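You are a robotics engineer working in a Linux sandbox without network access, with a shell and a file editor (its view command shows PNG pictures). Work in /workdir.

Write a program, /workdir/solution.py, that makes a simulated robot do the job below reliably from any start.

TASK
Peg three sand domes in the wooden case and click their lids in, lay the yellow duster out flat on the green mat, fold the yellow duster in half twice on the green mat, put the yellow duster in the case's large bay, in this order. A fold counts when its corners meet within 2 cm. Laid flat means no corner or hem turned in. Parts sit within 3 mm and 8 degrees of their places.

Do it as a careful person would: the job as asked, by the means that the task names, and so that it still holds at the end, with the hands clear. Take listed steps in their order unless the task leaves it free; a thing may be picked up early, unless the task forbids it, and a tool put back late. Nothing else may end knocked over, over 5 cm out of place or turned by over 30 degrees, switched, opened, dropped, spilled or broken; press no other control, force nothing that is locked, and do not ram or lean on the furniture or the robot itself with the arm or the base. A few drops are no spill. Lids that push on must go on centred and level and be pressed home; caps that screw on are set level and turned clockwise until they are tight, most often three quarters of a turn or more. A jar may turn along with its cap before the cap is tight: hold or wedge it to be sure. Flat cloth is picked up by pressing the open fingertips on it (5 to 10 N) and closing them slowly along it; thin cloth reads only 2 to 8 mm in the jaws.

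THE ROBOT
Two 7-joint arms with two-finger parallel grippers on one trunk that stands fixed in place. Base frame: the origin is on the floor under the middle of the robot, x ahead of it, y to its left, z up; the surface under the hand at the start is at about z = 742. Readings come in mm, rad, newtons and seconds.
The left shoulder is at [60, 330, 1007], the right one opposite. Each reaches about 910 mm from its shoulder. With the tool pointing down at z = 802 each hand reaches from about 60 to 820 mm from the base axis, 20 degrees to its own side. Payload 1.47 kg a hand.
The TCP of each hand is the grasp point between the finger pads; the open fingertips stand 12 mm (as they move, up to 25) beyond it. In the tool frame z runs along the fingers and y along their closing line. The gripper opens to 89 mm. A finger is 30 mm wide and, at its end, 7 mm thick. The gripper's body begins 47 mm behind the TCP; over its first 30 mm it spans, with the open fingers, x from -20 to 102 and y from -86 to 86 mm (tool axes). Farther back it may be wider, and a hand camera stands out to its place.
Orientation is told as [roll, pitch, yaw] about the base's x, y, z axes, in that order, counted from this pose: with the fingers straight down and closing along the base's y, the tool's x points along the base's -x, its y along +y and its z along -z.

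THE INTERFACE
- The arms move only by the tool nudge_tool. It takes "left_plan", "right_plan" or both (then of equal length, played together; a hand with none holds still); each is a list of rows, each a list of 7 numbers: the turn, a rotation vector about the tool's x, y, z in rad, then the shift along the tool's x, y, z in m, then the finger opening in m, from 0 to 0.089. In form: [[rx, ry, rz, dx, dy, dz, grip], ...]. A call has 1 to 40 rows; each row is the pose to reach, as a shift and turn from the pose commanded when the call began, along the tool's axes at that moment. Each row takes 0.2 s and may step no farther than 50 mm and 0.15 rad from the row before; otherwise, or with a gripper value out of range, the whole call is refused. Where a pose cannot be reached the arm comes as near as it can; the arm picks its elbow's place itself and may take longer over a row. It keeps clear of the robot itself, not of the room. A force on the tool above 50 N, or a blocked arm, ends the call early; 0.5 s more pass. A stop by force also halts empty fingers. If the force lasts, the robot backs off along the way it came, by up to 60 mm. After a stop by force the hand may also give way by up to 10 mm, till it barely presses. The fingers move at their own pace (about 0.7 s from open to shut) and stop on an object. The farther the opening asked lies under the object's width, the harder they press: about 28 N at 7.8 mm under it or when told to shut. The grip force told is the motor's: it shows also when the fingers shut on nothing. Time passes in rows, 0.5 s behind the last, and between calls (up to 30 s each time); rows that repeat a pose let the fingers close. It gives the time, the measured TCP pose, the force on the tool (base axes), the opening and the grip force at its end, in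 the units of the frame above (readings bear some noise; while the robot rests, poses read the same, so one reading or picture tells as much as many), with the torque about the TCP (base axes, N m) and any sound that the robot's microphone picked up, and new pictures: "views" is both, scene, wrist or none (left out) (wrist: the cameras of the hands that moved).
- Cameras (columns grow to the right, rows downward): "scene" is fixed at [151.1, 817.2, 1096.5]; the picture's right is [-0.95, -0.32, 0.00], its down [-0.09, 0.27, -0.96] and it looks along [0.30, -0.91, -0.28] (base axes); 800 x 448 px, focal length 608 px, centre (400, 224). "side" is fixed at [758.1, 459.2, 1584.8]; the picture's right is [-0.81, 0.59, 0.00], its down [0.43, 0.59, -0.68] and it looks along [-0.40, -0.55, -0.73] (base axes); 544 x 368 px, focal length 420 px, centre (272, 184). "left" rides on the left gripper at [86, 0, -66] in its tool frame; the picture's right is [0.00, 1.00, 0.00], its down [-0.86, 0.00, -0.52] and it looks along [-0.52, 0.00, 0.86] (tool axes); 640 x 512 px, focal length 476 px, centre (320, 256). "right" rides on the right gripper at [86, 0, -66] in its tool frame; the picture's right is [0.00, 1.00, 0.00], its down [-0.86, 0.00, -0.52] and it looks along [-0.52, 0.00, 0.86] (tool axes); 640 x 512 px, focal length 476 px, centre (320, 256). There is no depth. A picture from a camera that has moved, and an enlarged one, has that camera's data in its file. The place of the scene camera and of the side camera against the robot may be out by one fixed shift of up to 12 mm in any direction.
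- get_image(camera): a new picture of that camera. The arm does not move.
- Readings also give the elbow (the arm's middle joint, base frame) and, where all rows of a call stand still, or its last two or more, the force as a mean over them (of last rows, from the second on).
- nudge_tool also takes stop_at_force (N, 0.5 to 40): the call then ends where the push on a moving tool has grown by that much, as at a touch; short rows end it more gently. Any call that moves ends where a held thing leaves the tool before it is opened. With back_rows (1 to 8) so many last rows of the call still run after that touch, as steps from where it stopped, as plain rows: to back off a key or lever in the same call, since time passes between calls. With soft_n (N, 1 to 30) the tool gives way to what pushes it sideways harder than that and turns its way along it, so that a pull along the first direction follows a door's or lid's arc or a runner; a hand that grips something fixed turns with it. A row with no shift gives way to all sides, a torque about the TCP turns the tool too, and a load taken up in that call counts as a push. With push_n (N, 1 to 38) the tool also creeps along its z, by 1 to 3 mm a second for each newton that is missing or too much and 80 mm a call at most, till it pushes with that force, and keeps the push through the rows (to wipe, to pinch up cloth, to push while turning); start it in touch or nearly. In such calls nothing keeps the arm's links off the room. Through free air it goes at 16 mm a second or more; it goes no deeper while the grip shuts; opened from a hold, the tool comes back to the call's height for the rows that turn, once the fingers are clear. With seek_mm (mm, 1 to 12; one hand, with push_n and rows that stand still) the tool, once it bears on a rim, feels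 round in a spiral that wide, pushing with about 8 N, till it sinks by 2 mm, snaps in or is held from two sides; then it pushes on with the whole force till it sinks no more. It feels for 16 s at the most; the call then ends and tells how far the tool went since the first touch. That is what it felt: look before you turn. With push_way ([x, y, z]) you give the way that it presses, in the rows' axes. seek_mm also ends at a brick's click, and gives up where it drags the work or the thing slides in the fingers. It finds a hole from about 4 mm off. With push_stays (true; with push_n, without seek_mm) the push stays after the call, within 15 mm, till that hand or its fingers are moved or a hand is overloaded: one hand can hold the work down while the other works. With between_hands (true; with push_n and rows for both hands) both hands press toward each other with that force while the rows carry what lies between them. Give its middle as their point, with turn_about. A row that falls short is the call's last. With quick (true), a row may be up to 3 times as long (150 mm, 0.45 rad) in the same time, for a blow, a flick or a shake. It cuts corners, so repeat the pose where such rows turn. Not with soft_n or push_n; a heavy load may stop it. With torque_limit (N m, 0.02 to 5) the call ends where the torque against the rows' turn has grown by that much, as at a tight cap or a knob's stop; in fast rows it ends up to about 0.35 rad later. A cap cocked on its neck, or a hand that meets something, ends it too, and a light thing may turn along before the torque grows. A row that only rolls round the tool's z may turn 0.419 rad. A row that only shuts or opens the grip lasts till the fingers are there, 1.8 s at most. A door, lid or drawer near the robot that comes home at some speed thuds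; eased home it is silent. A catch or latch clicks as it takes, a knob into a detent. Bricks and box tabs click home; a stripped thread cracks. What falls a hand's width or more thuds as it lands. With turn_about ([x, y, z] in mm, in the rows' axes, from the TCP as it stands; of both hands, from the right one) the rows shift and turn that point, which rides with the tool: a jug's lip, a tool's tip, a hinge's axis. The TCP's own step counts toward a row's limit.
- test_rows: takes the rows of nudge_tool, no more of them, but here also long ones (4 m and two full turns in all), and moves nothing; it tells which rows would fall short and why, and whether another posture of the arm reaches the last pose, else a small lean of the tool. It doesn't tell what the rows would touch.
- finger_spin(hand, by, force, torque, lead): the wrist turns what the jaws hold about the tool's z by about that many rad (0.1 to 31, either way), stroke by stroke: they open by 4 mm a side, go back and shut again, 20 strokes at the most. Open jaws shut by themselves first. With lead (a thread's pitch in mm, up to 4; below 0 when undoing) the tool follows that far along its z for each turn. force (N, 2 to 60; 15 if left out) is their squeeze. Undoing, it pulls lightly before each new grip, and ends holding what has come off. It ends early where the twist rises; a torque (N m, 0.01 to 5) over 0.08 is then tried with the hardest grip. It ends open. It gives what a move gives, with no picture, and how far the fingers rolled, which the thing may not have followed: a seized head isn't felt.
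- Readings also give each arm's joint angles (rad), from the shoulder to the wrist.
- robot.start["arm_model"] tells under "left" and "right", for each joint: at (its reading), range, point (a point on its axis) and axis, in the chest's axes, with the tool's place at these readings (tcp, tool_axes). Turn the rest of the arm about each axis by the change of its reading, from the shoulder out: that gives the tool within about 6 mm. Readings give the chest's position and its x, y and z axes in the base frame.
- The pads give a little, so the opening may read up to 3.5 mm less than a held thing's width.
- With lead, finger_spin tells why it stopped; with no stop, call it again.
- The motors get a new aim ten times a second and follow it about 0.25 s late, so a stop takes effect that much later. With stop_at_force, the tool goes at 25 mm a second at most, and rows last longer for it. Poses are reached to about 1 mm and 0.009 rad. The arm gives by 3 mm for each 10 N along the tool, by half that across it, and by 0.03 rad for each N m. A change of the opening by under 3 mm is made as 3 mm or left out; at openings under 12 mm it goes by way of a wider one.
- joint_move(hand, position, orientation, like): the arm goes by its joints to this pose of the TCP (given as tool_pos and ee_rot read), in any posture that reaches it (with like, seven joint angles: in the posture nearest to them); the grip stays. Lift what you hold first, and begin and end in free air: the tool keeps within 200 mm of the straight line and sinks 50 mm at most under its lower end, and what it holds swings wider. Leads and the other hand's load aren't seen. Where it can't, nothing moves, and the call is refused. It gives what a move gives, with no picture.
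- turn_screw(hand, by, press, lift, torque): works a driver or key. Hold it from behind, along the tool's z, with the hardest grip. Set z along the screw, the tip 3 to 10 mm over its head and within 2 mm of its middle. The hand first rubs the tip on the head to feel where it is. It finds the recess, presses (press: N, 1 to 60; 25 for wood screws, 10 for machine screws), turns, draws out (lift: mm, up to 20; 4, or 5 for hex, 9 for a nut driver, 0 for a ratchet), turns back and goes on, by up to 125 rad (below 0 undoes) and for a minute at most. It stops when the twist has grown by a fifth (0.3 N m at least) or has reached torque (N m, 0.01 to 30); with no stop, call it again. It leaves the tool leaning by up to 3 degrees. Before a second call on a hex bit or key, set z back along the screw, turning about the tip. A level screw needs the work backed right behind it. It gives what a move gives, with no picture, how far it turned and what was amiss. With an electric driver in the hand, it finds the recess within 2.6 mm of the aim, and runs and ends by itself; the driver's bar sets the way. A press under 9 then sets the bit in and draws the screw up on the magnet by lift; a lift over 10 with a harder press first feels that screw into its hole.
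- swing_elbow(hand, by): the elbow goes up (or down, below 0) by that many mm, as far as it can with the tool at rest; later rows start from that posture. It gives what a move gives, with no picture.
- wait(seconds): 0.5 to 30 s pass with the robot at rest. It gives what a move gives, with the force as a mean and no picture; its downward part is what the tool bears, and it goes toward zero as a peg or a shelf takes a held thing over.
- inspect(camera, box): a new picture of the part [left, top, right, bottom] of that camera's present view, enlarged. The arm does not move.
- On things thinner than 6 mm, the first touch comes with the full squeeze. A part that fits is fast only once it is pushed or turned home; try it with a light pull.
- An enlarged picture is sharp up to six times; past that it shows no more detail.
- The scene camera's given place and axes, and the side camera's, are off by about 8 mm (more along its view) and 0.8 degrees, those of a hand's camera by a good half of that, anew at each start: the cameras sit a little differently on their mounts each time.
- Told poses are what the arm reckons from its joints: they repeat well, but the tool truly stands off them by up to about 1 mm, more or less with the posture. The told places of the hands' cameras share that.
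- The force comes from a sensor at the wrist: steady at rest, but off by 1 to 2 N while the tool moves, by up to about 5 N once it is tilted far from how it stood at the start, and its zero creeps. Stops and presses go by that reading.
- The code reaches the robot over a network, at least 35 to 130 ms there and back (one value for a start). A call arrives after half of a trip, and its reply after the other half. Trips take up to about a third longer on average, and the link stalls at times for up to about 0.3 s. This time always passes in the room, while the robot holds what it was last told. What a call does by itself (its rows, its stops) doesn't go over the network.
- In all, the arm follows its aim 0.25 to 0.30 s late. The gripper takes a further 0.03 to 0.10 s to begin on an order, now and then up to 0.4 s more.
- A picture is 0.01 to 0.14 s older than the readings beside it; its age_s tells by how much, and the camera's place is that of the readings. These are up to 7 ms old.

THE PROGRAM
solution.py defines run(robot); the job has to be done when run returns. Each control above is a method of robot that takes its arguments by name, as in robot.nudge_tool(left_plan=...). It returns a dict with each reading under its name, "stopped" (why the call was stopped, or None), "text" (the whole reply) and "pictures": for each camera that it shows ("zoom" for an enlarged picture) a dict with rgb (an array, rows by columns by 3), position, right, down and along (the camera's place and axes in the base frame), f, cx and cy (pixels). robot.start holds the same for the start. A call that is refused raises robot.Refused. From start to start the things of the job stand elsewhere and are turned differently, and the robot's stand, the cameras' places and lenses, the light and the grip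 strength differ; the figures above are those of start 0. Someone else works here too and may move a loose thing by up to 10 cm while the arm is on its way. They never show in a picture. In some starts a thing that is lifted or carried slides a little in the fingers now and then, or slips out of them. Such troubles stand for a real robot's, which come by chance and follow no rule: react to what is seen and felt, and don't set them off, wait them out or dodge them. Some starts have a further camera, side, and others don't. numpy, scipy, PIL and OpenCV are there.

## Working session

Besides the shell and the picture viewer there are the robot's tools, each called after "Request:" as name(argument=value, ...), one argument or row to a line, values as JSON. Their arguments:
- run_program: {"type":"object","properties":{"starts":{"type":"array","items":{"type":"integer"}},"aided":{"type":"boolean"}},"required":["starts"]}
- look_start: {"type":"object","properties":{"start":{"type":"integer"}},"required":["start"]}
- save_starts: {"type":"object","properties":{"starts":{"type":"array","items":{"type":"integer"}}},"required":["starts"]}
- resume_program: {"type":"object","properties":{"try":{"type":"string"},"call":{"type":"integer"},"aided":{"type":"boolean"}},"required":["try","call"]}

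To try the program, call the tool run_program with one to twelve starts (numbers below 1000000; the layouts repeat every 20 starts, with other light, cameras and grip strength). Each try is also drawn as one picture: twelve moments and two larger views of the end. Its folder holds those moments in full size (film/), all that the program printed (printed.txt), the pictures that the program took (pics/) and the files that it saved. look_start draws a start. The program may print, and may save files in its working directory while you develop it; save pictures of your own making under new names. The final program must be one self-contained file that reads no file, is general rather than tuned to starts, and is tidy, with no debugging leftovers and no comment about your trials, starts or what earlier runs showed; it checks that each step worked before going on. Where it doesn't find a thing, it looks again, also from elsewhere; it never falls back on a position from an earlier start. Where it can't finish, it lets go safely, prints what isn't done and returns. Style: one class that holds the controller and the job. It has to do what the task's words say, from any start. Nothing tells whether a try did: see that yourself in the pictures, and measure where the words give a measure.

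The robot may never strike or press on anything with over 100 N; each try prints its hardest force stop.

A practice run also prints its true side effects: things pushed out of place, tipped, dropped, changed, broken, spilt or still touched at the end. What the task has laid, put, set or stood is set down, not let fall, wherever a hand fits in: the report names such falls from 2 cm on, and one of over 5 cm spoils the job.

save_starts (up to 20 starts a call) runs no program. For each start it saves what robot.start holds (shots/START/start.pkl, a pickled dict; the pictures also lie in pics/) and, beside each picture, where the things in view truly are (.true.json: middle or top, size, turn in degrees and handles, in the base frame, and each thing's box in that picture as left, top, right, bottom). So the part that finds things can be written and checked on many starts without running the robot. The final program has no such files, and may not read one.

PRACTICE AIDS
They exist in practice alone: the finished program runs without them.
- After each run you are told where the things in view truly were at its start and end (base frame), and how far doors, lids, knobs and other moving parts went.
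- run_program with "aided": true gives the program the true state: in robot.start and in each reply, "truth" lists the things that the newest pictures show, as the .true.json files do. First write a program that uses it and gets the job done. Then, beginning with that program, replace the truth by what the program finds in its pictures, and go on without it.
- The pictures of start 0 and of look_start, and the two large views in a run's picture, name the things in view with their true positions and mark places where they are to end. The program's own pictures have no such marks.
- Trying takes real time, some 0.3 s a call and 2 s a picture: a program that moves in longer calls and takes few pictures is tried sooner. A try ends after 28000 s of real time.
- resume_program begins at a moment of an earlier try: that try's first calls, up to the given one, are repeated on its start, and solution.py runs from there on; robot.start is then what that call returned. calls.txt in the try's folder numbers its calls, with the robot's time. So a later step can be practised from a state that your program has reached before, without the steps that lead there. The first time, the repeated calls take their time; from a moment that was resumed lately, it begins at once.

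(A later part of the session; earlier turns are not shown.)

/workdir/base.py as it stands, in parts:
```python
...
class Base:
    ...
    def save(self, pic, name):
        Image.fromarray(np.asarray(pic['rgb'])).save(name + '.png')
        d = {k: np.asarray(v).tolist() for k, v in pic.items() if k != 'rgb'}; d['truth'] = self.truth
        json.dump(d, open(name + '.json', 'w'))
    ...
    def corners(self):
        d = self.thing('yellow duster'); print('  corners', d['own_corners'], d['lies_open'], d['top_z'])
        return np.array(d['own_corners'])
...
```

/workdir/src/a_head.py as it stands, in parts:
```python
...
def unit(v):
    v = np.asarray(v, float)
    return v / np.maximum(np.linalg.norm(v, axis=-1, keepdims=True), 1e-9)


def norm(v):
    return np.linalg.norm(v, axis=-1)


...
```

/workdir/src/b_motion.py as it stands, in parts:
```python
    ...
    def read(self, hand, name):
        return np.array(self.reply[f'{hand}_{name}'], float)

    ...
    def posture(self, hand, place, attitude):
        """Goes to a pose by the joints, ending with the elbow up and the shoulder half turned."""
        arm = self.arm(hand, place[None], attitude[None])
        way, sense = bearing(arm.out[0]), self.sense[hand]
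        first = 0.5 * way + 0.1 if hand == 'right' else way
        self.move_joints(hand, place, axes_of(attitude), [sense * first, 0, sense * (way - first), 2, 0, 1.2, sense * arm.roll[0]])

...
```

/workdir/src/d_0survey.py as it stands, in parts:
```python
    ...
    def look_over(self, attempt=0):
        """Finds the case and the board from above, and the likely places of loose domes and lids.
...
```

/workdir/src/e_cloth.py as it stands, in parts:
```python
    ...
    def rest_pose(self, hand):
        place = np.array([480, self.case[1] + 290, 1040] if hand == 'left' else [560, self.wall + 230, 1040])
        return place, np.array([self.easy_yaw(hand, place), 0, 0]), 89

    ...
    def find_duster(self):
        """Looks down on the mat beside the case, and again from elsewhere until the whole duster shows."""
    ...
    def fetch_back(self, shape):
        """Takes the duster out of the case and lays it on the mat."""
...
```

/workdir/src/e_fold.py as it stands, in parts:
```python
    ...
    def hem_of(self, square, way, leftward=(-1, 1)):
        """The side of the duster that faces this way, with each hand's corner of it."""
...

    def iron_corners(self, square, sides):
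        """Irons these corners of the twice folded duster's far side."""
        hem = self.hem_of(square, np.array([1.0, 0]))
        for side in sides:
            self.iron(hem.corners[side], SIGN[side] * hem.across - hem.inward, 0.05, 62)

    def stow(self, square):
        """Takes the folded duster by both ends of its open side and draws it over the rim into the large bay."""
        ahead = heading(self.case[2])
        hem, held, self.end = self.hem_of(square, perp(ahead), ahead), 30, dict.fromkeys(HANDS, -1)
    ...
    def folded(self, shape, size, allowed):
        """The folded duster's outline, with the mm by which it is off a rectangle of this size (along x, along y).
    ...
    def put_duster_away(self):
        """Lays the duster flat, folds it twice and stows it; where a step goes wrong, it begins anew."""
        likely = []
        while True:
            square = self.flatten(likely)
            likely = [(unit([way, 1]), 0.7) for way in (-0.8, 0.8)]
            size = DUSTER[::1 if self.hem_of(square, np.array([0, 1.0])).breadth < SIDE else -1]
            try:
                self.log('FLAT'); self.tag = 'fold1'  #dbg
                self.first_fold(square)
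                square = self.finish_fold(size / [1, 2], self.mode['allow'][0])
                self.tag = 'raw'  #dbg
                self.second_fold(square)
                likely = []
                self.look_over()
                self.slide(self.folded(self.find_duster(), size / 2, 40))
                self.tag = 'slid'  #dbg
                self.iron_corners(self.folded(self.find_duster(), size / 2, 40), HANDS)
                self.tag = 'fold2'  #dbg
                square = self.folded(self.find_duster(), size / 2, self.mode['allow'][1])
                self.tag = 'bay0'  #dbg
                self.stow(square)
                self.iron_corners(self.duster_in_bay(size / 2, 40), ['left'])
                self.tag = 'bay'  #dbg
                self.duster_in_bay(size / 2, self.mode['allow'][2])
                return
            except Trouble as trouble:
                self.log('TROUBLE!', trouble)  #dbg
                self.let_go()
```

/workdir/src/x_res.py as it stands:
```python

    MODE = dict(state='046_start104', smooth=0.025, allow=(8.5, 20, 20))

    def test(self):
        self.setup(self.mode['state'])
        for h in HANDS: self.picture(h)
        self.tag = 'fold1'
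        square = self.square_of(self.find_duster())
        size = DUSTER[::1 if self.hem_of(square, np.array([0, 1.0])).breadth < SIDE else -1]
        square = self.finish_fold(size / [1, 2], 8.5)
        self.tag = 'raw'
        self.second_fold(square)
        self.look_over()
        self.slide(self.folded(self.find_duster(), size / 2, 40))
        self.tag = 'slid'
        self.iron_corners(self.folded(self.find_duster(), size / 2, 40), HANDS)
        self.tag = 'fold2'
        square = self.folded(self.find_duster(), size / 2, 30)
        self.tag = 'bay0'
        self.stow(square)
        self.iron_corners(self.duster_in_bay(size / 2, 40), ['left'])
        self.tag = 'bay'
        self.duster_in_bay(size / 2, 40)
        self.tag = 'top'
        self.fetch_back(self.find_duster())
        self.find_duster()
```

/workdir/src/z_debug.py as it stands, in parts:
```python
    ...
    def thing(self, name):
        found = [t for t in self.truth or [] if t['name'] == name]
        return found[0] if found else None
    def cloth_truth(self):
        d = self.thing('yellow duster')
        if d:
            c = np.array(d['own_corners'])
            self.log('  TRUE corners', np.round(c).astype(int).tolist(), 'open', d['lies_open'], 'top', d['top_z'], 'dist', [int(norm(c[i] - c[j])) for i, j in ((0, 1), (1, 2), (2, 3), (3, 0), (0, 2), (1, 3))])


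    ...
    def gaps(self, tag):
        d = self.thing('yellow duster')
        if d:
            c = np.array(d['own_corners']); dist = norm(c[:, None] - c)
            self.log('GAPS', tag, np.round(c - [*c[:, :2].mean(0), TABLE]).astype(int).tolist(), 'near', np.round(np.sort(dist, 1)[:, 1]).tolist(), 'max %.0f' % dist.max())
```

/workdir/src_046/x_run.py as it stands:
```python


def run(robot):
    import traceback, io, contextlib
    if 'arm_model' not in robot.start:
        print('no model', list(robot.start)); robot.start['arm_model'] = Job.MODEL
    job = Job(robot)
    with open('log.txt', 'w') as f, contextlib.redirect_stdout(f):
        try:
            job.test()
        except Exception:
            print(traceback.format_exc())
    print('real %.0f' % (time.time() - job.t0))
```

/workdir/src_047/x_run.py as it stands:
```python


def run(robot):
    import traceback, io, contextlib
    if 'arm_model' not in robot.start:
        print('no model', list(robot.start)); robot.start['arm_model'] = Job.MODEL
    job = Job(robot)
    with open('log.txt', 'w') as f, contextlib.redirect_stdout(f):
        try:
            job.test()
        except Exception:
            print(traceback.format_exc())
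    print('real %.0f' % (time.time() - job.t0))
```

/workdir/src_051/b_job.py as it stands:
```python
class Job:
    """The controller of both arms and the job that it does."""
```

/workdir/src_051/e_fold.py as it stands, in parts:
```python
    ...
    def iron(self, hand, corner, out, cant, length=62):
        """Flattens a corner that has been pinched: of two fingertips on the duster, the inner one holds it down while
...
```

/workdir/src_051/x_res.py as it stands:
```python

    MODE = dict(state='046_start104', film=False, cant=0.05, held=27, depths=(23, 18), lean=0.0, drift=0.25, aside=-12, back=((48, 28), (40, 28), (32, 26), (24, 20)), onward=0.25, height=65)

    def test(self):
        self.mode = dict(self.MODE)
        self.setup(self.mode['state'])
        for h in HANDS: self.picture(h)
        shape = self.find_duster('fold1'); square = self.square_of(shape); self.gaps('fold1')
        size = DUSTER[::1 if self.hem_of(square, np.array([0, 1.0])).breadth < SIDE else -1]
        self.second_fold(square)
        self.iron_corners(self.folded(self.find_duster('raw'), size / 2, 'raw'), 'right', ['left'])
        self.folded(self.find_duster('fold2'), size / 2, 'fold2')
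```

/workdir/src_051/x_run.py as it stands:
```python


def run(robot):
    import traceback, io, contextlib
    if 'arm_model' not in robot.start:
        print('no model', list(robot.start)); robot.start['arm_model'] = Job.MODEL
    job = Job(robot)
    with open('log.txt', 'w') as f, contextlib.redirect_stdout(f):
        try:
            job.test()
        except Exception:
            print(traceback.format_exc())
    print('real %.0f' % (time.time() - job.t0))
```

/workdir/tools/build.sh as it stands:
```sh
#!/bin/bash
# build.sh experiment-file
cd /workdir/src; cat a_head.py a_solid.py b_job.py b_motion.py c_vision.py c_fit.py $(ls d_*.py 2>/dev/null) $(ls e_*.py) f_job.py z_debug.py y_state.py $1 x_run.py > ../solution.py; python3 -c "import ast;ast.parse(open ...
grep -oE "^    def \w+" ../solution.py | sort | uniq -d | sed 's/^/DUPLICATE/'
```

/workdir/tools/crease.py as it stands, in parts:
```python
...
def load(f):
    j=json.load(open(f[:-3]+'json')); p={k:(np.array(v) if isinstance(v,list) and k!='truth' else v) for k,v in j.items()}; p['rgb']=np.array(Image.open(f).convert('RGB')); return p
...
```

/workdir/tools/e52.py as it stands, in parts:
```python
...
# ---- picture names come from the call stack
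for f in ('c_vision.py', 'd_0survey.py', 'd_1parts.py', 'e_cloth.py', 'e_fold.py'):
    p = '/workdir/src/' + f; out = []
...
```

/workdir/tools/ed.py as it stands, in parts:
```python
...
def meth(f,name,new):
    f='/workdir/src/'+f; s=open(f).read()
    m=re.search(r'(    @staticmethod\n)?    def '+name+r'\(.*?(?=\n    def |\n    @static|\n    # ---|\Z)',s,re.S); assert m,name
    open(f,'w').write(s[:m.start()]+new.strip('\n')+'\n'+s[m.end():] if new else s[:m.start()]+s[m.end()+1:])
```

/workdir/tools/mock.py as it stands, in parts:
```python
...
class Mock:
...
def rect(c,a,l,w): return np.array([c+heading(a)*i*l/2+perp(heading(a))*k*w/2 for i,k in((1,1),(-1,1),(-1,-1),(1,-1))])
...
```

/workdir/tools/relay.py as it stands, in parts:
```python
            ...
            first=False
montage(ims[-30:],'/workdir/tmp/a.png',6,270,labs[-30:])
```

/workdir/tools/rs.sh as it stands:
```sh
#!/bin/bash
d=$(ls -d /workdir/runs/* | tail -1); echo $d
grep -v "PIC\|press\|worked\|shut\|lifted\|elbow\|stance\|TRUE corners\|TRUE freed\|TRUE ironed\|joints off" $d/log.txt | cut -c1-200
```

```bash
cd /workdir; cat tools/mock.py | head -70; cat tools/mockflat.py
```

```text
import os,sys,pickle,copy,time; sys.path[:0]=['/workdir','/workdir/tools']
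from solution import *; from kin import Kin
class Mock:
    class Refused(Exception): pass
    def __init__(s,k):
        s.start=pickle.load(open(f'/workdir/shots/{k}/start.pkl','rb')); s.start['truth']=json.load(open(f'/workdir/shots/{k}/pics/000_scene.true.json'))['things']
        s.r=copy.copy(s.start); s.job=None; s.worst=0; s.gap=1e9
        s.P={h:np.array(s.r[h+'_tool_pos']) for h in HANDS}; s.R={h:Rotation.from_euler('xyz',s.r[h+'_ee_rot']).as_matrix()@DOWN for h in HANDS}
        s.K={h:Kin(s.start,h) for h in HANDS}; s.q={h:np.array(s.r[h+'_joint angles']) for h in HANDS}; s.marg=1e9
    def out(s):
        s.r=copy.copy(s.r)
        for h in HANDS:
            s.r[h+'_tool_pos']=s.P[h].round(1).tolist(); s.r[h+'_ee_rot']=Rotation.from_matrix(s.R[h]@DOWN).as_euler('xyz').tolist()
            s.r[h+'_joint angles']=s.q[h]; s.r[h+'_elbow']=s.K[h].fk(s.q[h])[2][3]
        s.r['text']=''; return s.r
    def nudge_tool(s,left_plan=None,right_plan=None,**kw):
        tr={}
        for h,pl in zip(HANDS,(left_plan,right_plan)):
            if pl is None: continue
            pl=np.array(pl); assert 1<=len(pl)<=40
            k=3 if kw.get('quick') else 1
            assert norm(np.diff(np.r_[[[0,0,0]],pl[:,3:6]],axis=0)).max()<=0.05*k
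            Rs=Rotation.from_rotvec(np.r_[[[0,0,0]],pl[:,:3]]); assert (Rs[:-1].inv()*Rs[1:]).magnitude().max()<=0.15*k
            assert 0<=pl[:,6].min() and pl[:,6].max()<=0.089
            Ps=s.P[h]+pl[:,3:6]@s.R[h].T*1000; Ms=s.R[h]@Rs[1:].as_matrix()
            y=s.job.attitude[h][0]; os=[]
            for M in Ms: os.append(attitude_of(M,y)); y=os[-1][0]
            m=s.job.misfit(h,Ps,np.array(os))
            if m.max()>12:
                i=m.argmax(); a=s.job.arm(h,Ps[i:i+1],np.array(os[i:i+1])); print('   MISFIT',h,round(m.max()),Ps[i].round(),os[i].round(2),'span',a.span.round(),'bend',a.bend.round(2),'roll',a.roll.round(2),'wall',s.job.wall_shortfall(h,a).round(),kw)
            w=(1e9,); lim=(1e9,); trace=[s.q[h].round(2).tolist()]
            for P,M,o in zip(Ps,Ms,os):
                s.q[h]=s.K[h].ik(s.q[h],P,M,n=3); J=s.K[h].fk(s.q[h])[2]
                trace.append((P.round().tolist(),o.round(2).tolist(),s.q[h].round(2).tolist()))
                w=min(w,(J[3,1]-s.job.wall,P.round().tolist(),o.round(1).tolist(),s.q[h].round(2).tolist()))
                lim=min(lim,(min((s.q[h]-s.K[h].rng[:,0]).min(),(s.K[h].rng[:,1]-s.q[h]).min()),P.round().tolist(),s.q[h].round(2).tolist()))
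            if h=='right':
                s.marg=min(s.marg,w[0])
                if w[0]<146: print('   WALL',round(w[0]),*w[1:])
            if lim[0]<0.03:
                print("   LIMIT",h,*lim[1:])
                if __import__("os").environ.get("TRACE"): print(*trace,sep="\n"); sys.exit()
            tr[h]=[SimpleNamespace(place=p,attitude=o) for p,o in zip(Ps,os)]
            s.P[h],s.R[h]=Ps[-1],Ms[-1]; g=pl[-1,6]*1000
            s.r[h+'_width']=max(g,4); s.r[h+'_finger_force']=20 if g<1.6 else 0
        n=len(next(iter(tr.values())))
        for h in HANDS: tr.setdefault(h,[SimpleNamespace(place=s.P[h],attitude=s.job.attitude[h])]*n)
        g=[s.job.arms_gap(a,b) for a,b in zip(tr['left'],tr['right'])]
        if min(g)<-5: i=int(np.argmin(g)); print('   GAP',round(min(g)),tr['left'][i].place.round(),tr['right'][i].place.round(),kw)
        s.r['t']+=0.2*n+0.5
        return s.out()
    def joint_move(s,hand,position,orientation,like):
        s.P[hand]=np.array(position); s.R[hand]=Rotation.from_euler('xyz',orientation).as_matrix()@DOWN; s.q[hand]=s.K[hand].near(np.array(like),s.P[hand],s.R[hand]); return s.out()
    def get_image(s,camera):
        if camera=='scene': return s.start
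        R=s.R[camera]; p=dict(position=s.P[camera]+R@CAMERA,right=R[:,1],down=R@[-.856,0,-.517],along=R@[-.517,0,.856],f=476,cx=320,cy=256)
        im=np.full((512,640,3),(70,110,90),np.uint8); poly=s.polys.pop(0) if len(s.polys)>1 else s.polys[0]
        cv2.fillPoly(im,[(project(p,np.c_[poly,np.full(len(poly),744)])*8).astype(np.int32)],(200,160,45),cv2.LINE_AA,3); p['rgb']=im
        return {'pictures':{camera:p}}
def rect(c,a,l,w): return np.array([c+heading(a)*i*l/2+perp(heading(a))*k*w/2 for i,k in((1,1),(-1,1),(-1,-1),(1,-1))])
if __name__=='__main__':
  import os; os.chdir('/workdir/tmp')
  for k in map(int,sys.argv[1:]):
    m=Mock(k); j=Job(m); m.job=j; j.say=lambda *a:None; j.keep=lambda *a:None; j.cloth_truth=lambda:None
    c=j.thing('wooden case')['centre']; j.mock=1; x0=max(c[0]-166,330+0.5*max(0,c[1]-70)); yl=c[1]-170; d=np.array(j.thing('yellow duster')['centre'][:2]); o=np.array([x0,yl])
    dr=-perp(heading(2.45))
    m.polys=[d+np.array([[-130,0],[-30,-60],[90,-50],[130,10],[0,60]]), o+np.array([[80,-70],[40,-180],[290,-390],[150,-100]]),
      o+np.array([[5,10],[5,-400],[100,-380],[270,-170]]), o+np.array([[280,-20],[250,0],[10,0],[10,-325],[250,-325],[320,-250]]),
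      *[o+np.array([[310,0],[15,0],[0,-15],[0,-325],[310,-325]])+[x,0] for x in (0,75,0)], o+np.array([[280,-20],[250,0],[10,0],[10,-325],[250,-325],[320,-250]]), rect(o+[160,-165],0,316,334),
      rect(o+[130,-130],2.8,320,160), rect(o+[60,-75]+heading(-.25)*75,-.25,160,160)]
import sys; sys.path[:0]=['/workdir','/workdir/tools']
from mock import *
import os; os.chdir('/workdir/tmp')
for k in map(int,sys.argv[1:]):
    m=Mock(k); j=Job(m); m.job=j; j.say=lambda *a:None; j.keep=lambda *a:None; j.cloth_truth=lambda:None; j.gaps=lambda *a:None; j.zoom=lambda *a:None; j.true_corners=lambda *a:None
    j.log=lambda *a,**k:(print(*a,**k) if a[0][:5] in os.environ.get('SHOW','DO TROUB').split() else None)
    c=j.thing('wooden case')['centre']; x0=max(c[0]-166,330+0.5*max(0,c[1]-70)); yl=c[1]-170; o=np.array([x0,yl]); d=np.array(j.thing('yellow duster')['centre'][:2])
    j.case=np.r_[c[:2],0.]; j.mat=j.case[:2]-[191,660]; j.wall=j.mat[1]-30; j.near_x=x0; j.left_y=yl
    j.mode=dict(j.MODE,rounds=20,over=2)
    ear=lambda x:o+np.array([[310,-15],[25,-15],[0,-40],[0,-345],[310,-345]])+[x,0]
    m.polys=[d+np.array([[-130,0],[-30,-60],[90,-50],[130,10],[0,60]]), o+np.array([[80,-70],[40,-180],[290,-390],[150,-100]]),
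      o+np.array([[5,10],[5,-400],[100,-380],[270,-170]]), o+np.array([[280,-20],[250,0],[10,0],[10,-325],[250,-325],[320,-250]]),
      *[ear(x) for x in (0,75,75,0,0,0,0,75,75,0,0,75,75,0)], rect(o+[160,-180],0,316,334)]
    print('=====',k,c); j.posture('left',*j.rest_pose('left')[:2]); j.posture('right',*j.rest_pose('right')[:2]); t=time.time()
    print(bool(j.flatten([])),'cpu',time.time()-t,'margin',m.marg)
```

```bash
cd /workdir; cat > tools/mockall.py <<'E'
import sys; sys.path[:0]=['/workdir','/workdir/tools']
from mock import *
import os; os.chdir('/workdir/tmp')
for k in map(int,sys.argv[1:]):
    m=Mock(k); j=Job(m); m.job=j; nop=lambda *a:None
    j.say=j.keep=j.cloth_truth=j.peek=j.gaps=j.zoom=j.true_corners=j.watch=nop
    j.log=lambda *a,**k:(print(*a,**k) if a[0][:4] in os.environ.get('SHOW','DO TROU iron MISS').split() else None)
    c=j.thing('wooden case')['centre']; x0=max(c[0]-166,330+0.5*max(0,c[1]-70)); yl=c[1]-170; o=np.array([x0,yl]); j.truth=None; m.start['truth']=None
    j.case=np.r_[c[:2],0.]; j.mat=j.case[:2]-[191,660]; j.wall=j.mat[1]-30; j.near_x=x0; j.left_y=yl
    j.outline_seen=lambda *a:np.zeros((0,2)); j.corner_of=lambda o,g,*a:g
    print('=====',k,c); j.posture('left',*j.rest_pose('left')[:2]); j.posture('right',*j.rest_pose('right')[:2]); t=time.time()
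    dx,dy=35,75
    sl=np.array([max(min(c[0]+37,60+np.sqrt(675**2-(330-(c[1]-253)-80)**2)-80),x0+65),c[1]-253])
    def ear(x,k):
        p=list(o+np.array([[312,-15],[0,-15],[0,-345],[312,-345]],float)+[x,0]); q=p[k]
        return np.array(p[:k]+[q+unit(p[k-1]-q)*25,q+unit(p[k-3]-q)*25]+p[k+1:])
    bay=rect(j.case[:2]+[37,0],0,160,165)
    m.polys=[bay]*int(os.environ.get('NB',0))+[ear(0,0),ear(0,0),ear(75,0),ear(75,3),ear(75,1),ear(0,1),ear(0,1),ear(0,1),ear(0,2),rect(o+[156,-187],0,312,330),rect(o+[dx+156,-dy-83],0,312,165),rect(o+[dx+232,-dy-83],0,160,165),*[rect(sl,0,160,165)]*2,bay,bay]
    if os.environ.get('NB'): m.polys=[bay]*60; j.fetch_back(j.find_duster()); print('fetched',m.r['t']); continue
    j.look_over=nop; j.refine_box=lambda p,h,t,c:c
    print(j.put_duster_away(),'cpu %.0f'%(time.time()-t),'margin %.0f'%m.marg,'t %.0f'%m.r['t'])
E
timeout 500 python3 tools/mockall.py 0 6 11 15 2>&1 | cut -c1-170 | tail -100
```

```text
===== 0 [390.0, 50.0, 754.0]
DO hem-1
DO 1
iron right [ 717. -133.] [0.71 0.71] 0.025 cost 0.05
DO smooth
iron right [ 717. -466.] [ 0.71 -0.71] 0.025 cost 0.06
DO smooth
DO -1
DO hem+1
DO 1
iron right [ 329. -133.] [-0.71  0.71] 0.025 cost 0.04
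DO smooth
iron right [ 329. -466.] [-0.71 -0.71] 0.025 cost 0.06
DO smooth
iron right [ 507. -119.] [0.71 0.71] 0.05 cost 0.02
iron right [ 507. -286.] [ 0.71 -0.71] 0.05 cost 0.03
iron left [505. 132.] [0.71 0.71] 0.05 cost 0.02
None cpu 12 margin 229 t 337
===== 6 [440.0, 0.0, 754.0]
DO hem-1
DO 1
iron right [ 717. -183.] [0.71 0.71] 0.025 cost 0.05
DO smooth
iron right [ 717. -516.] [ 0.71 -0.71] 0.025 cost 0.06
DO smooth
DO -1
DO hem+1
DO 1
iron right [ 329. -183.] [-0.71  0.71] 0.025 cost 0.04
DO smooth
iron right [ 329. -516.] [-0.71 -0.71] 0.025 cost 0.06
DO smooth
iron right [ 511. -169.] [0.71 0.71] 0.05 cost 0.02
iron right [ 511. -336.] [ 0.71 -0.71] 0.05 cost 0.03
iron left [555.  82.] [0.71 0.71] 0.05 cost 0.02
None cpu 11 margin 275 t 335
===== 11 [540.0, 200.0, 754.0]
DO hem-1
DO 1
iron left [782.  16.] [0.71 0.71] 0.025 cost 0.20
DO smooth
iron right [ 782. -315.] [ 0.71 -0.71] 0.025 cost 0.07
DO smooth
DO -1
DO hem+1
DO 1
iron right [394.  16.] [-0.71  0.71] 0.025 cost 0.04
DO smooth
iron right [ 394. -314.] [-0.71 -0.71] 0.025 cost 0.05
DO smooth
iron right [657.  31.] [0.71 0.71] 0.05 cost 0.04
iron right [ 657. -135.] [ 0.71 -0.71] 0.05 cost 0.03
iron left [655. 282.] [0.71 0.71] 0.05 cost 0.02
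None cpu 14 margin 159 t 336
===== 15 [540.0, 200.0, 754.0]
DO hem-1
DO 1
iron left [782.  16.] [0.71 0.71] 0.025 cost 0.20
DO smooth
iron right [ 782. -315.] [ 0.71 -0.71] 0.025 cost 0.07
DO smooth
DO -1
DO hem+1
DO 1
iron right [394.  17.] [-0.71  0.71] 0.025 cost 0.04
DO smooth
iron right [ 394. -314.] [-0.71 -0.71] 0.025 cost 0.05
DO smooth
iron right [657.  31.] [0.71 0.71] 0.05 cost 0.04
iron right [ 657. -135.] [ 0.71 -0.71] 0.05 cost 0.03
iron left [655. 282.] [0.71 0.71] 0.05 cost 0.02
None cpu 13 margin 160 t 336
```

```bash
cd /workdir; NB=1 timeout 300 python3 tools/mockall.py 0 6 11 3 2>&1 | cut -c1-170 | tail -20; python3 - <<'E'
s=open('/workdir/src/x_res.py').read()
s=s[:s.index("        self.tag = 'bay0'")]
open('/workdir/src/x_res.py','w').write(s)
E
tools/build.sh x_res.py
```

```text
===== 0 [390.0, 50.0, 754.0]
fetched 29.5
===== 6 [440.0, 0.0, 754.0]
fetched 31.0
===== 11 [540.0, 200.0, 754.0]
fetched 29.5
===== 3 [390.0, 150.0, 754.0]
fetched 31.0
```

Request:
resume_program(
  try="046_start104",
  call=136,
  aided=true,
)

```text
start 104: the program ran to its end; ended at 348 s after 75 calls; force stops 0; side effects: none; picture: runs/052_start104/film.png
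truly, at the start (base frame, mm): collared sand dome middle [256.0, 309.0, 765.0], turned -124.0 degrees; collared sand dome middle [355.0, 274.0, 768.0], turned -90.0 degrees; collared sand dome middle [469.0, 269.0, 765.0], turned -32.0 degrees; cast lid middle [312.0, 216.0, 756.0], turned -46.0 degrees; cast lid middle [251.0, 188.0, 748.0], turned 120.0 degrees; cast lid middle [352.0, 224.0, 756.0], turned 47.0 degrees; yellow duster middle [535.0, -333.0, 761.0], its own corners [[525.0, -357.0, 743.0], [410.0, -370.0, 752.0], [497.0, -377.0, 743.0], [664.0, -325.0, 743.0]], 30% lying open; green mat top [591.0, 10.0, 742.0], turned -90.0 degrees; case's large bay top [427.0, 50.0, 748.0], turned -90.0 degrees; wooden case middle [390.0, 50.0, 754.0], turned -90.0 degrees; dome board middle [355.0, 250.0, 746.0], turned -90.0 degrees
truly, at the end (base frame, mm): collared sand dome middle [256.0, 309.0, 765.0], turned -124.0 degrees; collared sand dome middle [355.0, 274.0, 768.0], turned -90.0 degrees; collared sand dome middle [469.0, 269.0, 765.0], turned -32.0 degrees; cast lid middle [312.0, 216.0, 756.0], turned -46.0 degrees; cast lid middle [251.0, 188.0, 748.0], turned 120.0 degrees; cast lid middle [352.0, 224.0, 756.0], turned 47.0 degrees; yellow duster middle [456.0, -231.0, 747.0], its own corners [[525.0, -153.0, 743.0], [524.0, -151.0, 744.0], [533.0, -153.0, 745.0], [516.0, -144.0, 753.0]], 26% lying open; green mat top [591.0, 10.0, 742.0], turned -90.0 degrees; case's large bay top [427.0, 50.0, 748.0], turned -90.0 degrees; dome board middle [355.0, 250.0, 746.0], turned -90.0 degrees; wooden case middle [390.0, 50.0, 754.0], turned -90.0 degrees
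real 312
```

```bash
cd /workdir; tools/rs.sh | grep -v "astride\|pull\|way "; ls $(ls -d runs/* | tail -1) | grep png | tr '\n' ' '
```

```text
/workdir/runs/052_start104
 242.2 FOLDED fold1 off 3.4 [330. 156.] over [[6.0, 7.0], [1.0, -0.0]] wavy 2 blunt [3.0, 2.0, 2.0, 1.0] skew 2 rucks 0
 242.2 GAPS fold1 [[168, -3, 1], [168, -2, 3], [-170, -1, 3], [-167, 5, 1]] near [2.0, 2.0, 7.0, 7.0] max 338
 242.2 SMOOTH [0. 0. 0. 0.] [3. 2. 2. 1.]
 250.2 corner left 23 [ 343. -170.] [ 344. -170.]
 263.6   TRUE pinched [[678, -177, 1], [676, -175, 3], [352, -181, 45], [356, -184, 24]]
 267.1 corner right 18 [ 342. -329.] [ 338. -323.]
 277.5   TRUE pinched [[672, -176, 1], [670, -174, 3], [353, -191, 42], [361, -200, 25]]
 287.5 far {'left': [682.0, -176.0], 'right': [680.0, -334.0]} {'left': [-5.0, 2.0], 'right': [-8.0, 1.0]}
 289.4 end l [659.5, -191.7, 787.4] o[-3.94, 0.0, -0.9] F[0.3, -1.6, 1.1] w3.2 ff10.2
 289.4   TRUE end [[677, -177, 1], [675, -175, 4], [658, -191, 47], [659, -210, 32]]
 293.4 GAPS freed [[6, 0, 1], [5, 1, 4], [2, 5, 21], [-12, -6, 38]] near [3.0, 3.0, 18.0, 25.0] max 42
 295.0 end r [661.8, -295.6, 797.5] o[-5.51, -0.05, 0.85] F[-0.6, -0.2, 0.1] w1.6 ff23.2
 295.0   TRUE end [[677, -178, 1], [676, -176, 4], [684, -180, 15], [673, -192, 31]]
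 298.8 GAPS freed [[-2, 2, 1], [-3, 4, 2], [5, 1, 9], [-1, -6, 22]] near [2.0, 2.0, 11.0, 16.0] max 22
 303.7 OVER case [388.89, 49.57, -0.0] board [354.23, 250.13, -0.0] {'dome': [[261, 299], [353, 277], [466, 266]], 'lid': [[250, 188], [351, 225], [310, 216]]}
 309.6 FOLDED raw off 7.5 [165. 156.] over [[-3.0, 5.0], [0.0, 6.0]] wavy 4 blunt [5.0, 5.0, 3.0, 3.0] skew 2 rucks 257
 309.6 GAPS raw [[-2, 2, 1], [-3, 4, 2], [5, 1, 9], [-1, -6, 22]] near [2.0, 2.0, 11.0, 16.0] max 22
 320.6 slid r [427.3, -204.2, 760.7] o[-3.14, 0.0, 0.0] F[0.9, -0.7, 4.0] w80.3 ff1.1
 324.6 FOLDED slid off 9.2 [165. 156.] over [[-2.0, 8.0], [1.0, 8.0]] wavy 4 blunt [5.0, 3.0, 3.0, 3.0] skew 2 rucks 575
 324.6 GAPS slid [[-1, 2, 1], [-3, 4, 2], [5, 0, 8], [-1, -6, 21]] near [3.0, 3.0, 9.0, 16.0] max 21
 324.6 iron right [ 512. -127.] [0.74 0.67] 0.05 cost 0.02
 333.5 ironed r [478.6, -157.7, 763.3] o[-3.97, 0.04, 0.03] F[-1.0, -0.2, 1.0] w74.9 ff0.0
 334.6 iron right [ 506. -285.] [ 0.67 -0.74] 0.05 cost 0.03
 344.1 ironed r [476.1, -251.4, 764.6] o[-2.4, 0.03, -0.03] F[-0.9, 0.9, 2.9] w74.2 ff0.0
 347.9 FOLDED fold2 off 14.0 [165. 156.] over [[3.0, 3.0], [4.0, 13.0]] wavy 12 blunt [1.0, 3.0, 14.0, 12.0] skew 6 rucks 185
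 347.9 GAPS fold2 [[0, -3, 1], [0, -1, 2], [8, -3, 3], [-8, 6, 11]] near [2.0, 2.0, 8.0, 14.0] max 21
film.png p001_fold1_right.png p002_fold1_right.png p003_zfold1_right.png p004_zfold1_right.png p005_raw-take_corners_left.png p006_zraw-take_corners_left.png p007_raw-take_corners_right.png p008_zraw-take_corners_right.png p009_raw-second_fold_left.png p010_zraw-set_free_left.png p011_zraw-set_free_right.png p012_raw-look_over_left.png p013_raw_right.png p014_slid_right.png p015_fold2_right.png p016_zfold2_right.png 
```

```bash
cd /workdir; cat > tools/cropm.py <<'E'
import sys,json,numpy as np
from PIL import Image,ImageDraw
# cropm.py cols size half files...: crops round the duster, with the true corners marked
cols,S,half=int(sys.argv[1]),int(sys.argv[2]),float(sys.argv[3]); F=sys.argv[4:]
out=Image.new('RGB',(cols*S,-(-len(F)//cols)*S))
for i,f in enumerate(F):
    d=json.load(open(f[:-3]+'json')); T=[t for t in d['truth'] if t['name']=='yellow duster']; im=Image.open(f)
    def pr(c):
        v=np.array(c,float)-d['position']; return np.stack([d['cx']+d['f']*(v@d['right'])/(v@d['along']),d['cy']+d['f']*(v@d['down'])/(v@d['along'])],-1)
    if '_z' in f or not T: m,r=np.array(im.size)/2,min(im.size)/2
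    else: m=pr(T[0]['centre']); r=half*d['f']/np.linalg.norm(np.array(T[0]['centre'])-d['position'])
    a=np.asarray(im.crop((m[0]-r,m[1]-r,m[0]+r,m[1]+r)).resize((S,S),Image.LANCZOS)).astype(float)
    im=Image.fromarray(np.clip((a-30)*215/max(np.percentile(a[...,0],90)-30,30),0,255).astype('uint8')); D=ImageDraw.Draw(im)
    if T:
        c=np.array(T[0]['own_corners'])
        for p,col in zip((pr(c[np.argsort(c[:,2])])-m+r)*S/2/r,('blue','cyan','magenta','red')): D.ellipse([*(p-2),*(p+2)],fill=col)
        D.text((3,14),'max %.0f'%np.linalg.norm(c[:,None]-c,axis=-1).max(),fill='white')
    D.text((3,3),f.replace('runs/','').replace('start','').replace('.png',''),fill='white'); out.paste(im,(S*(i%cols),S*(i//cols)))
out.save('/workdir/tmp/a.png')
E
python3 tools/cropm.py 4 400 120 runs/052*/p0{06,08,10,11,13,14,15,16}*.png
```

```text
(no output)
```

View /workdir/tmp/a.png

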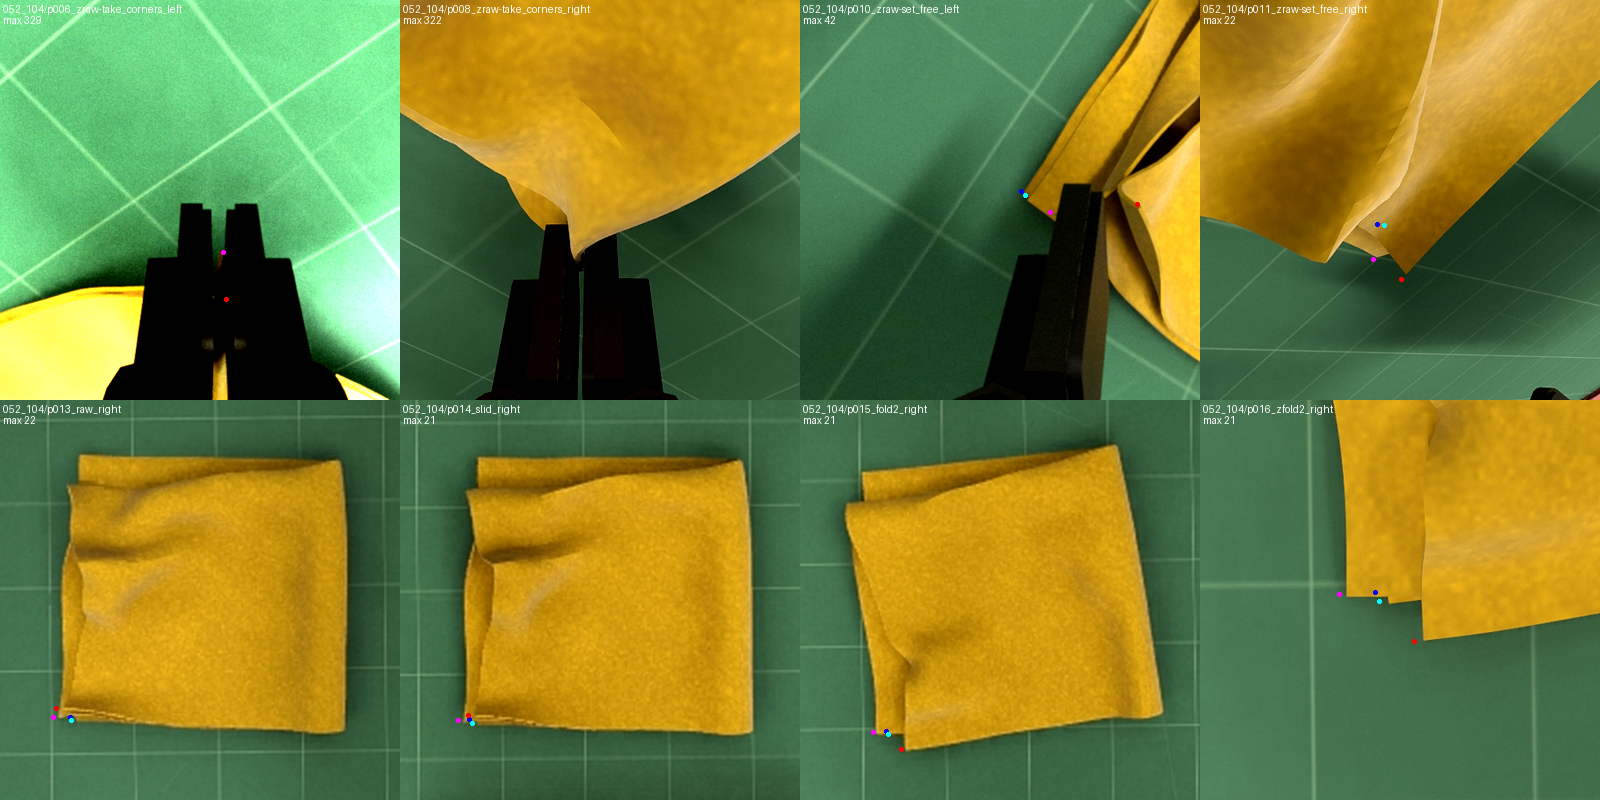

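```bash
cd /workdir; cat > tools/e53.py <<'E'
from ed import *
meth('e_fold.py', 'iron_corners', '''
    def iron_corners(self, square, sides):
        """Irons the twice folded duster's far side: along it to the right, and out to its left corner."""
        hem = self.hem_of(square, np.array([1.0, 0]))
        if 'right' in sides:
            self.iron(hem.corners['right'] + hem.inward * 22, -hem.across, 0.05, 76)
        if 'left' in sides:
            self.iron(hem.corners['left'], hem.across - hem.inward, 0.05, 62)
''')
s=open('/workdir/src/x_res.py').read()
s=s[:s.index("        self.look_over()")]+'''        self.iron_corners(self.folded(self.find_duster(), size / 2, 40), ['right'])
        self.tag = 'slid'
        self.iron_corners(self.folded(self.find_duster(), size / 2, 40), ['left'])
        self.tag = 'fold2'
        self.folded(self.find_duster(), size / 2, 30)
'''
open('/workdir/src/x_res.py','w').write(s)
E
python3 tools/e53.py; tools/build.sh x_res.py
```

```text
(no output)
```

Request:
resume_program(
  try="046_start104",
  call=136,
  aided=true,
)

```text
start 104: the program ran to its end; ended at 327 s after 66 calls; force stops 0; side effects: none; picture: runs/053_start104/film.png
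truly, at the start (base frame, mm): collared sand dome middle [256.0, 309.0, 765.0], turned -124.0 degrees; collared sand dome middle [355.0, 274.0, 768.0], turned -90.0 degrees; collared sand dome middle [469.0, 269.0, 765.0], turned -32.0 degrees; cast lid middle [312.0, 216.0, 756.0], turned -46.0 degrees; cast lid middle [251.0, 188.0, 748.0], turned 120.0 degrees; cast lid middle [352.0, 224.0, 756.0], turned 47.0 degrees; yellow duster middle [535.0, -333.0, 761.0], its own corners [[525.0, -357.0, 743.0], [410.0, -370.0, 752.0], [497.0, -377.0, 743.0], [664.0, -325.0, 743.0]], 30% lying open; green mat top [591.0, 10.0, 742.0], turned -90.0 degrees; case's large bay top [427.0, 50.0, 748.0], turned -90.0 degrees; wooden case middle [390.0, 50.0, 754.0], turned -90.0 degrees; dome board middle [355.0, 250.0, 746.0], turned -90.0 degrees
truly, at the end (base frame, mm): collared sand dome middle [256.0, 309.0, 765.0], turned -124.0 degrees; collared sand dome middle [355.0, 274.0, 768.0], turned -90.0 degrees; collared sand dome middle [469.0, 269.0, 765.0], turned -32.0 degrees; cast lid middle [312.0, 216.0, 756.0], turned -46.0 degrees; cast lid middle [251.0, 188.0, 748.0], turned 120.0 degrees; cast lid middle [352.0, 224.0, 756.0], turned 47.0 degrees; yellow duster middle [596.0, -238.0, 747.0], its own corners [[681.0, -176.0, 743.0], [679.0, -173.0, 744.0], [687.0, -172.0, 744.0], [674.0, -163.0, 754.0]], 27% lying open; green mat top [591.0, 10.0, 742.0], turned -90.0 degrees; case's large bay top [427.0, 50.0, 748.0], turned -90.0 degrees; dome board middle [355.0, 250.0, 746.0], turned -90.0 degrees; wooden case middle [390.0, 50.0, 754.0], turned -90.0 degrees
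real 299
```

```bash
cd /workdir; tools/rs.sh | grep -v "astride\|pull\|way " | tail -22; d=$(ls -d runs/* | tail -1); python3 tools/cropm.py 4 400 120 $d/*_raw_right.png $d/*_slid_right.png $d/*fold2_right.png
```

```text
 242.2 SMOOTH [0. 0. 0. 0.] [3. 2. 2. 1.]
 250.5 corner left 23 [ 343. -170.] [ 344. -170.]
 260.0   TRUE pinched [[677, -177, 1], [677, -175, 3], [351, -179, 37], [356, -184, 25]]
 263.6 corner right 18 [ 342. -329.] [ 340. -320.]
 273.2   TRUE pinched [[671, -175, 1], [668, -173, 3], [353, -192, 33], [360, -201, 25]]
 283.2 far {'left': [682.0, -176.0], 'right': [680.0, -334.0]} {'left': [-3.0, 3.0], 'right': [-14.0, 1.0]}
 285.1 end l [658.8, -192.4, 787.3] o[-3.93, -0.0, -0.9] F[0.2, -2.3, 0.6] w3.2 ff25.1
 285.1   TRUE end [[679, -179, 1], [677, -177, 3], [663, -206, 41], [656, -210, 27]]
 289.2 GAPS freed [[3, -4, 1], [1, -1, 4], [5, 6, 18], [-9, -1, 26]] near [5.0, 5.0, 16.0, 18.0] max 28
 290.8 end r [651.5, -295.9, 798.6] o[-5.51, 0.1, 0.8] F[-0.2, -0.1, -0.2] w2.6 ff20.6
 290.8   TRUE end [[680, -180, 1], [678, -177, 4], [684, -178, 17], [670, -186, 26]]
 294.7 GAPS freed [[2, 0, 1], [-1, 2, 5], [6, 2, 13], [-7, -3, 25]] near [5.0, 5.0, 11.0, 18.0] max 26
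 298.5 FOLDED raw off 8.7 [165. 156.] over [[-5.0, 4.0], [9.0, 7.0]] wavy 5 blunt [6.0, 2.0, 6.0, 4.0] skew 3 rucks 280
 298.5 GAPS raw [[2, 0, 1], [-1, 2, 5], [6, 2, 13], [-7, -3, 25]] near [5.0, 5.0, 11.0, 18.0] max 26
 298.5 iron right [ 644. -333.] [-0.12 -0.99] 0.05 cost 0.03
 308.5 ironed r [650.4, -280.3, 761.0] o[-3.26, -0.01, -0.05] F[-0.1, 0.8, 2.5] w89.0 ff1.7
 312.3 FOLDED slid off 7.0 [165. 156.] over [[-3.0, 4.0], [10.0, 7.0]] wavy 5 blunt [6.0, 3.0, 5.0, 4.0] skew 4 rucks 0
 312.3 GAPS slid [[1, -2, 1], [-1, 0, 5], [6, 1, 10], [-7, 2, 21]] near [5.0, 5.0, 9.0, 17.0] max 22
 312.3 iron right [ 681. -171.] [0.77 0.63] 0.05 cost 0.04
 322.5 ironed r [647.0, -198.3, 763.9] o[-4.03, 0.04, 0.03] F[-0.4, -0.2, 3.4] w74.2 ff0.8
 326.5 FOLDED fold2 off 10.0 [165. 156.] over [[-2.0, 3.0], [14.0, 6.0]] wavy 6 blunt [6.0, 4.0, 9.0, 2.0] skew 1 rucks 0
 326.5 GAPS fold2 [[1, -5, 1], [-1, -2, 2], [7, -1, 2], [-6, 8, 12]] near [4.0, 4.0, 7.0, 15.0] max 19
```

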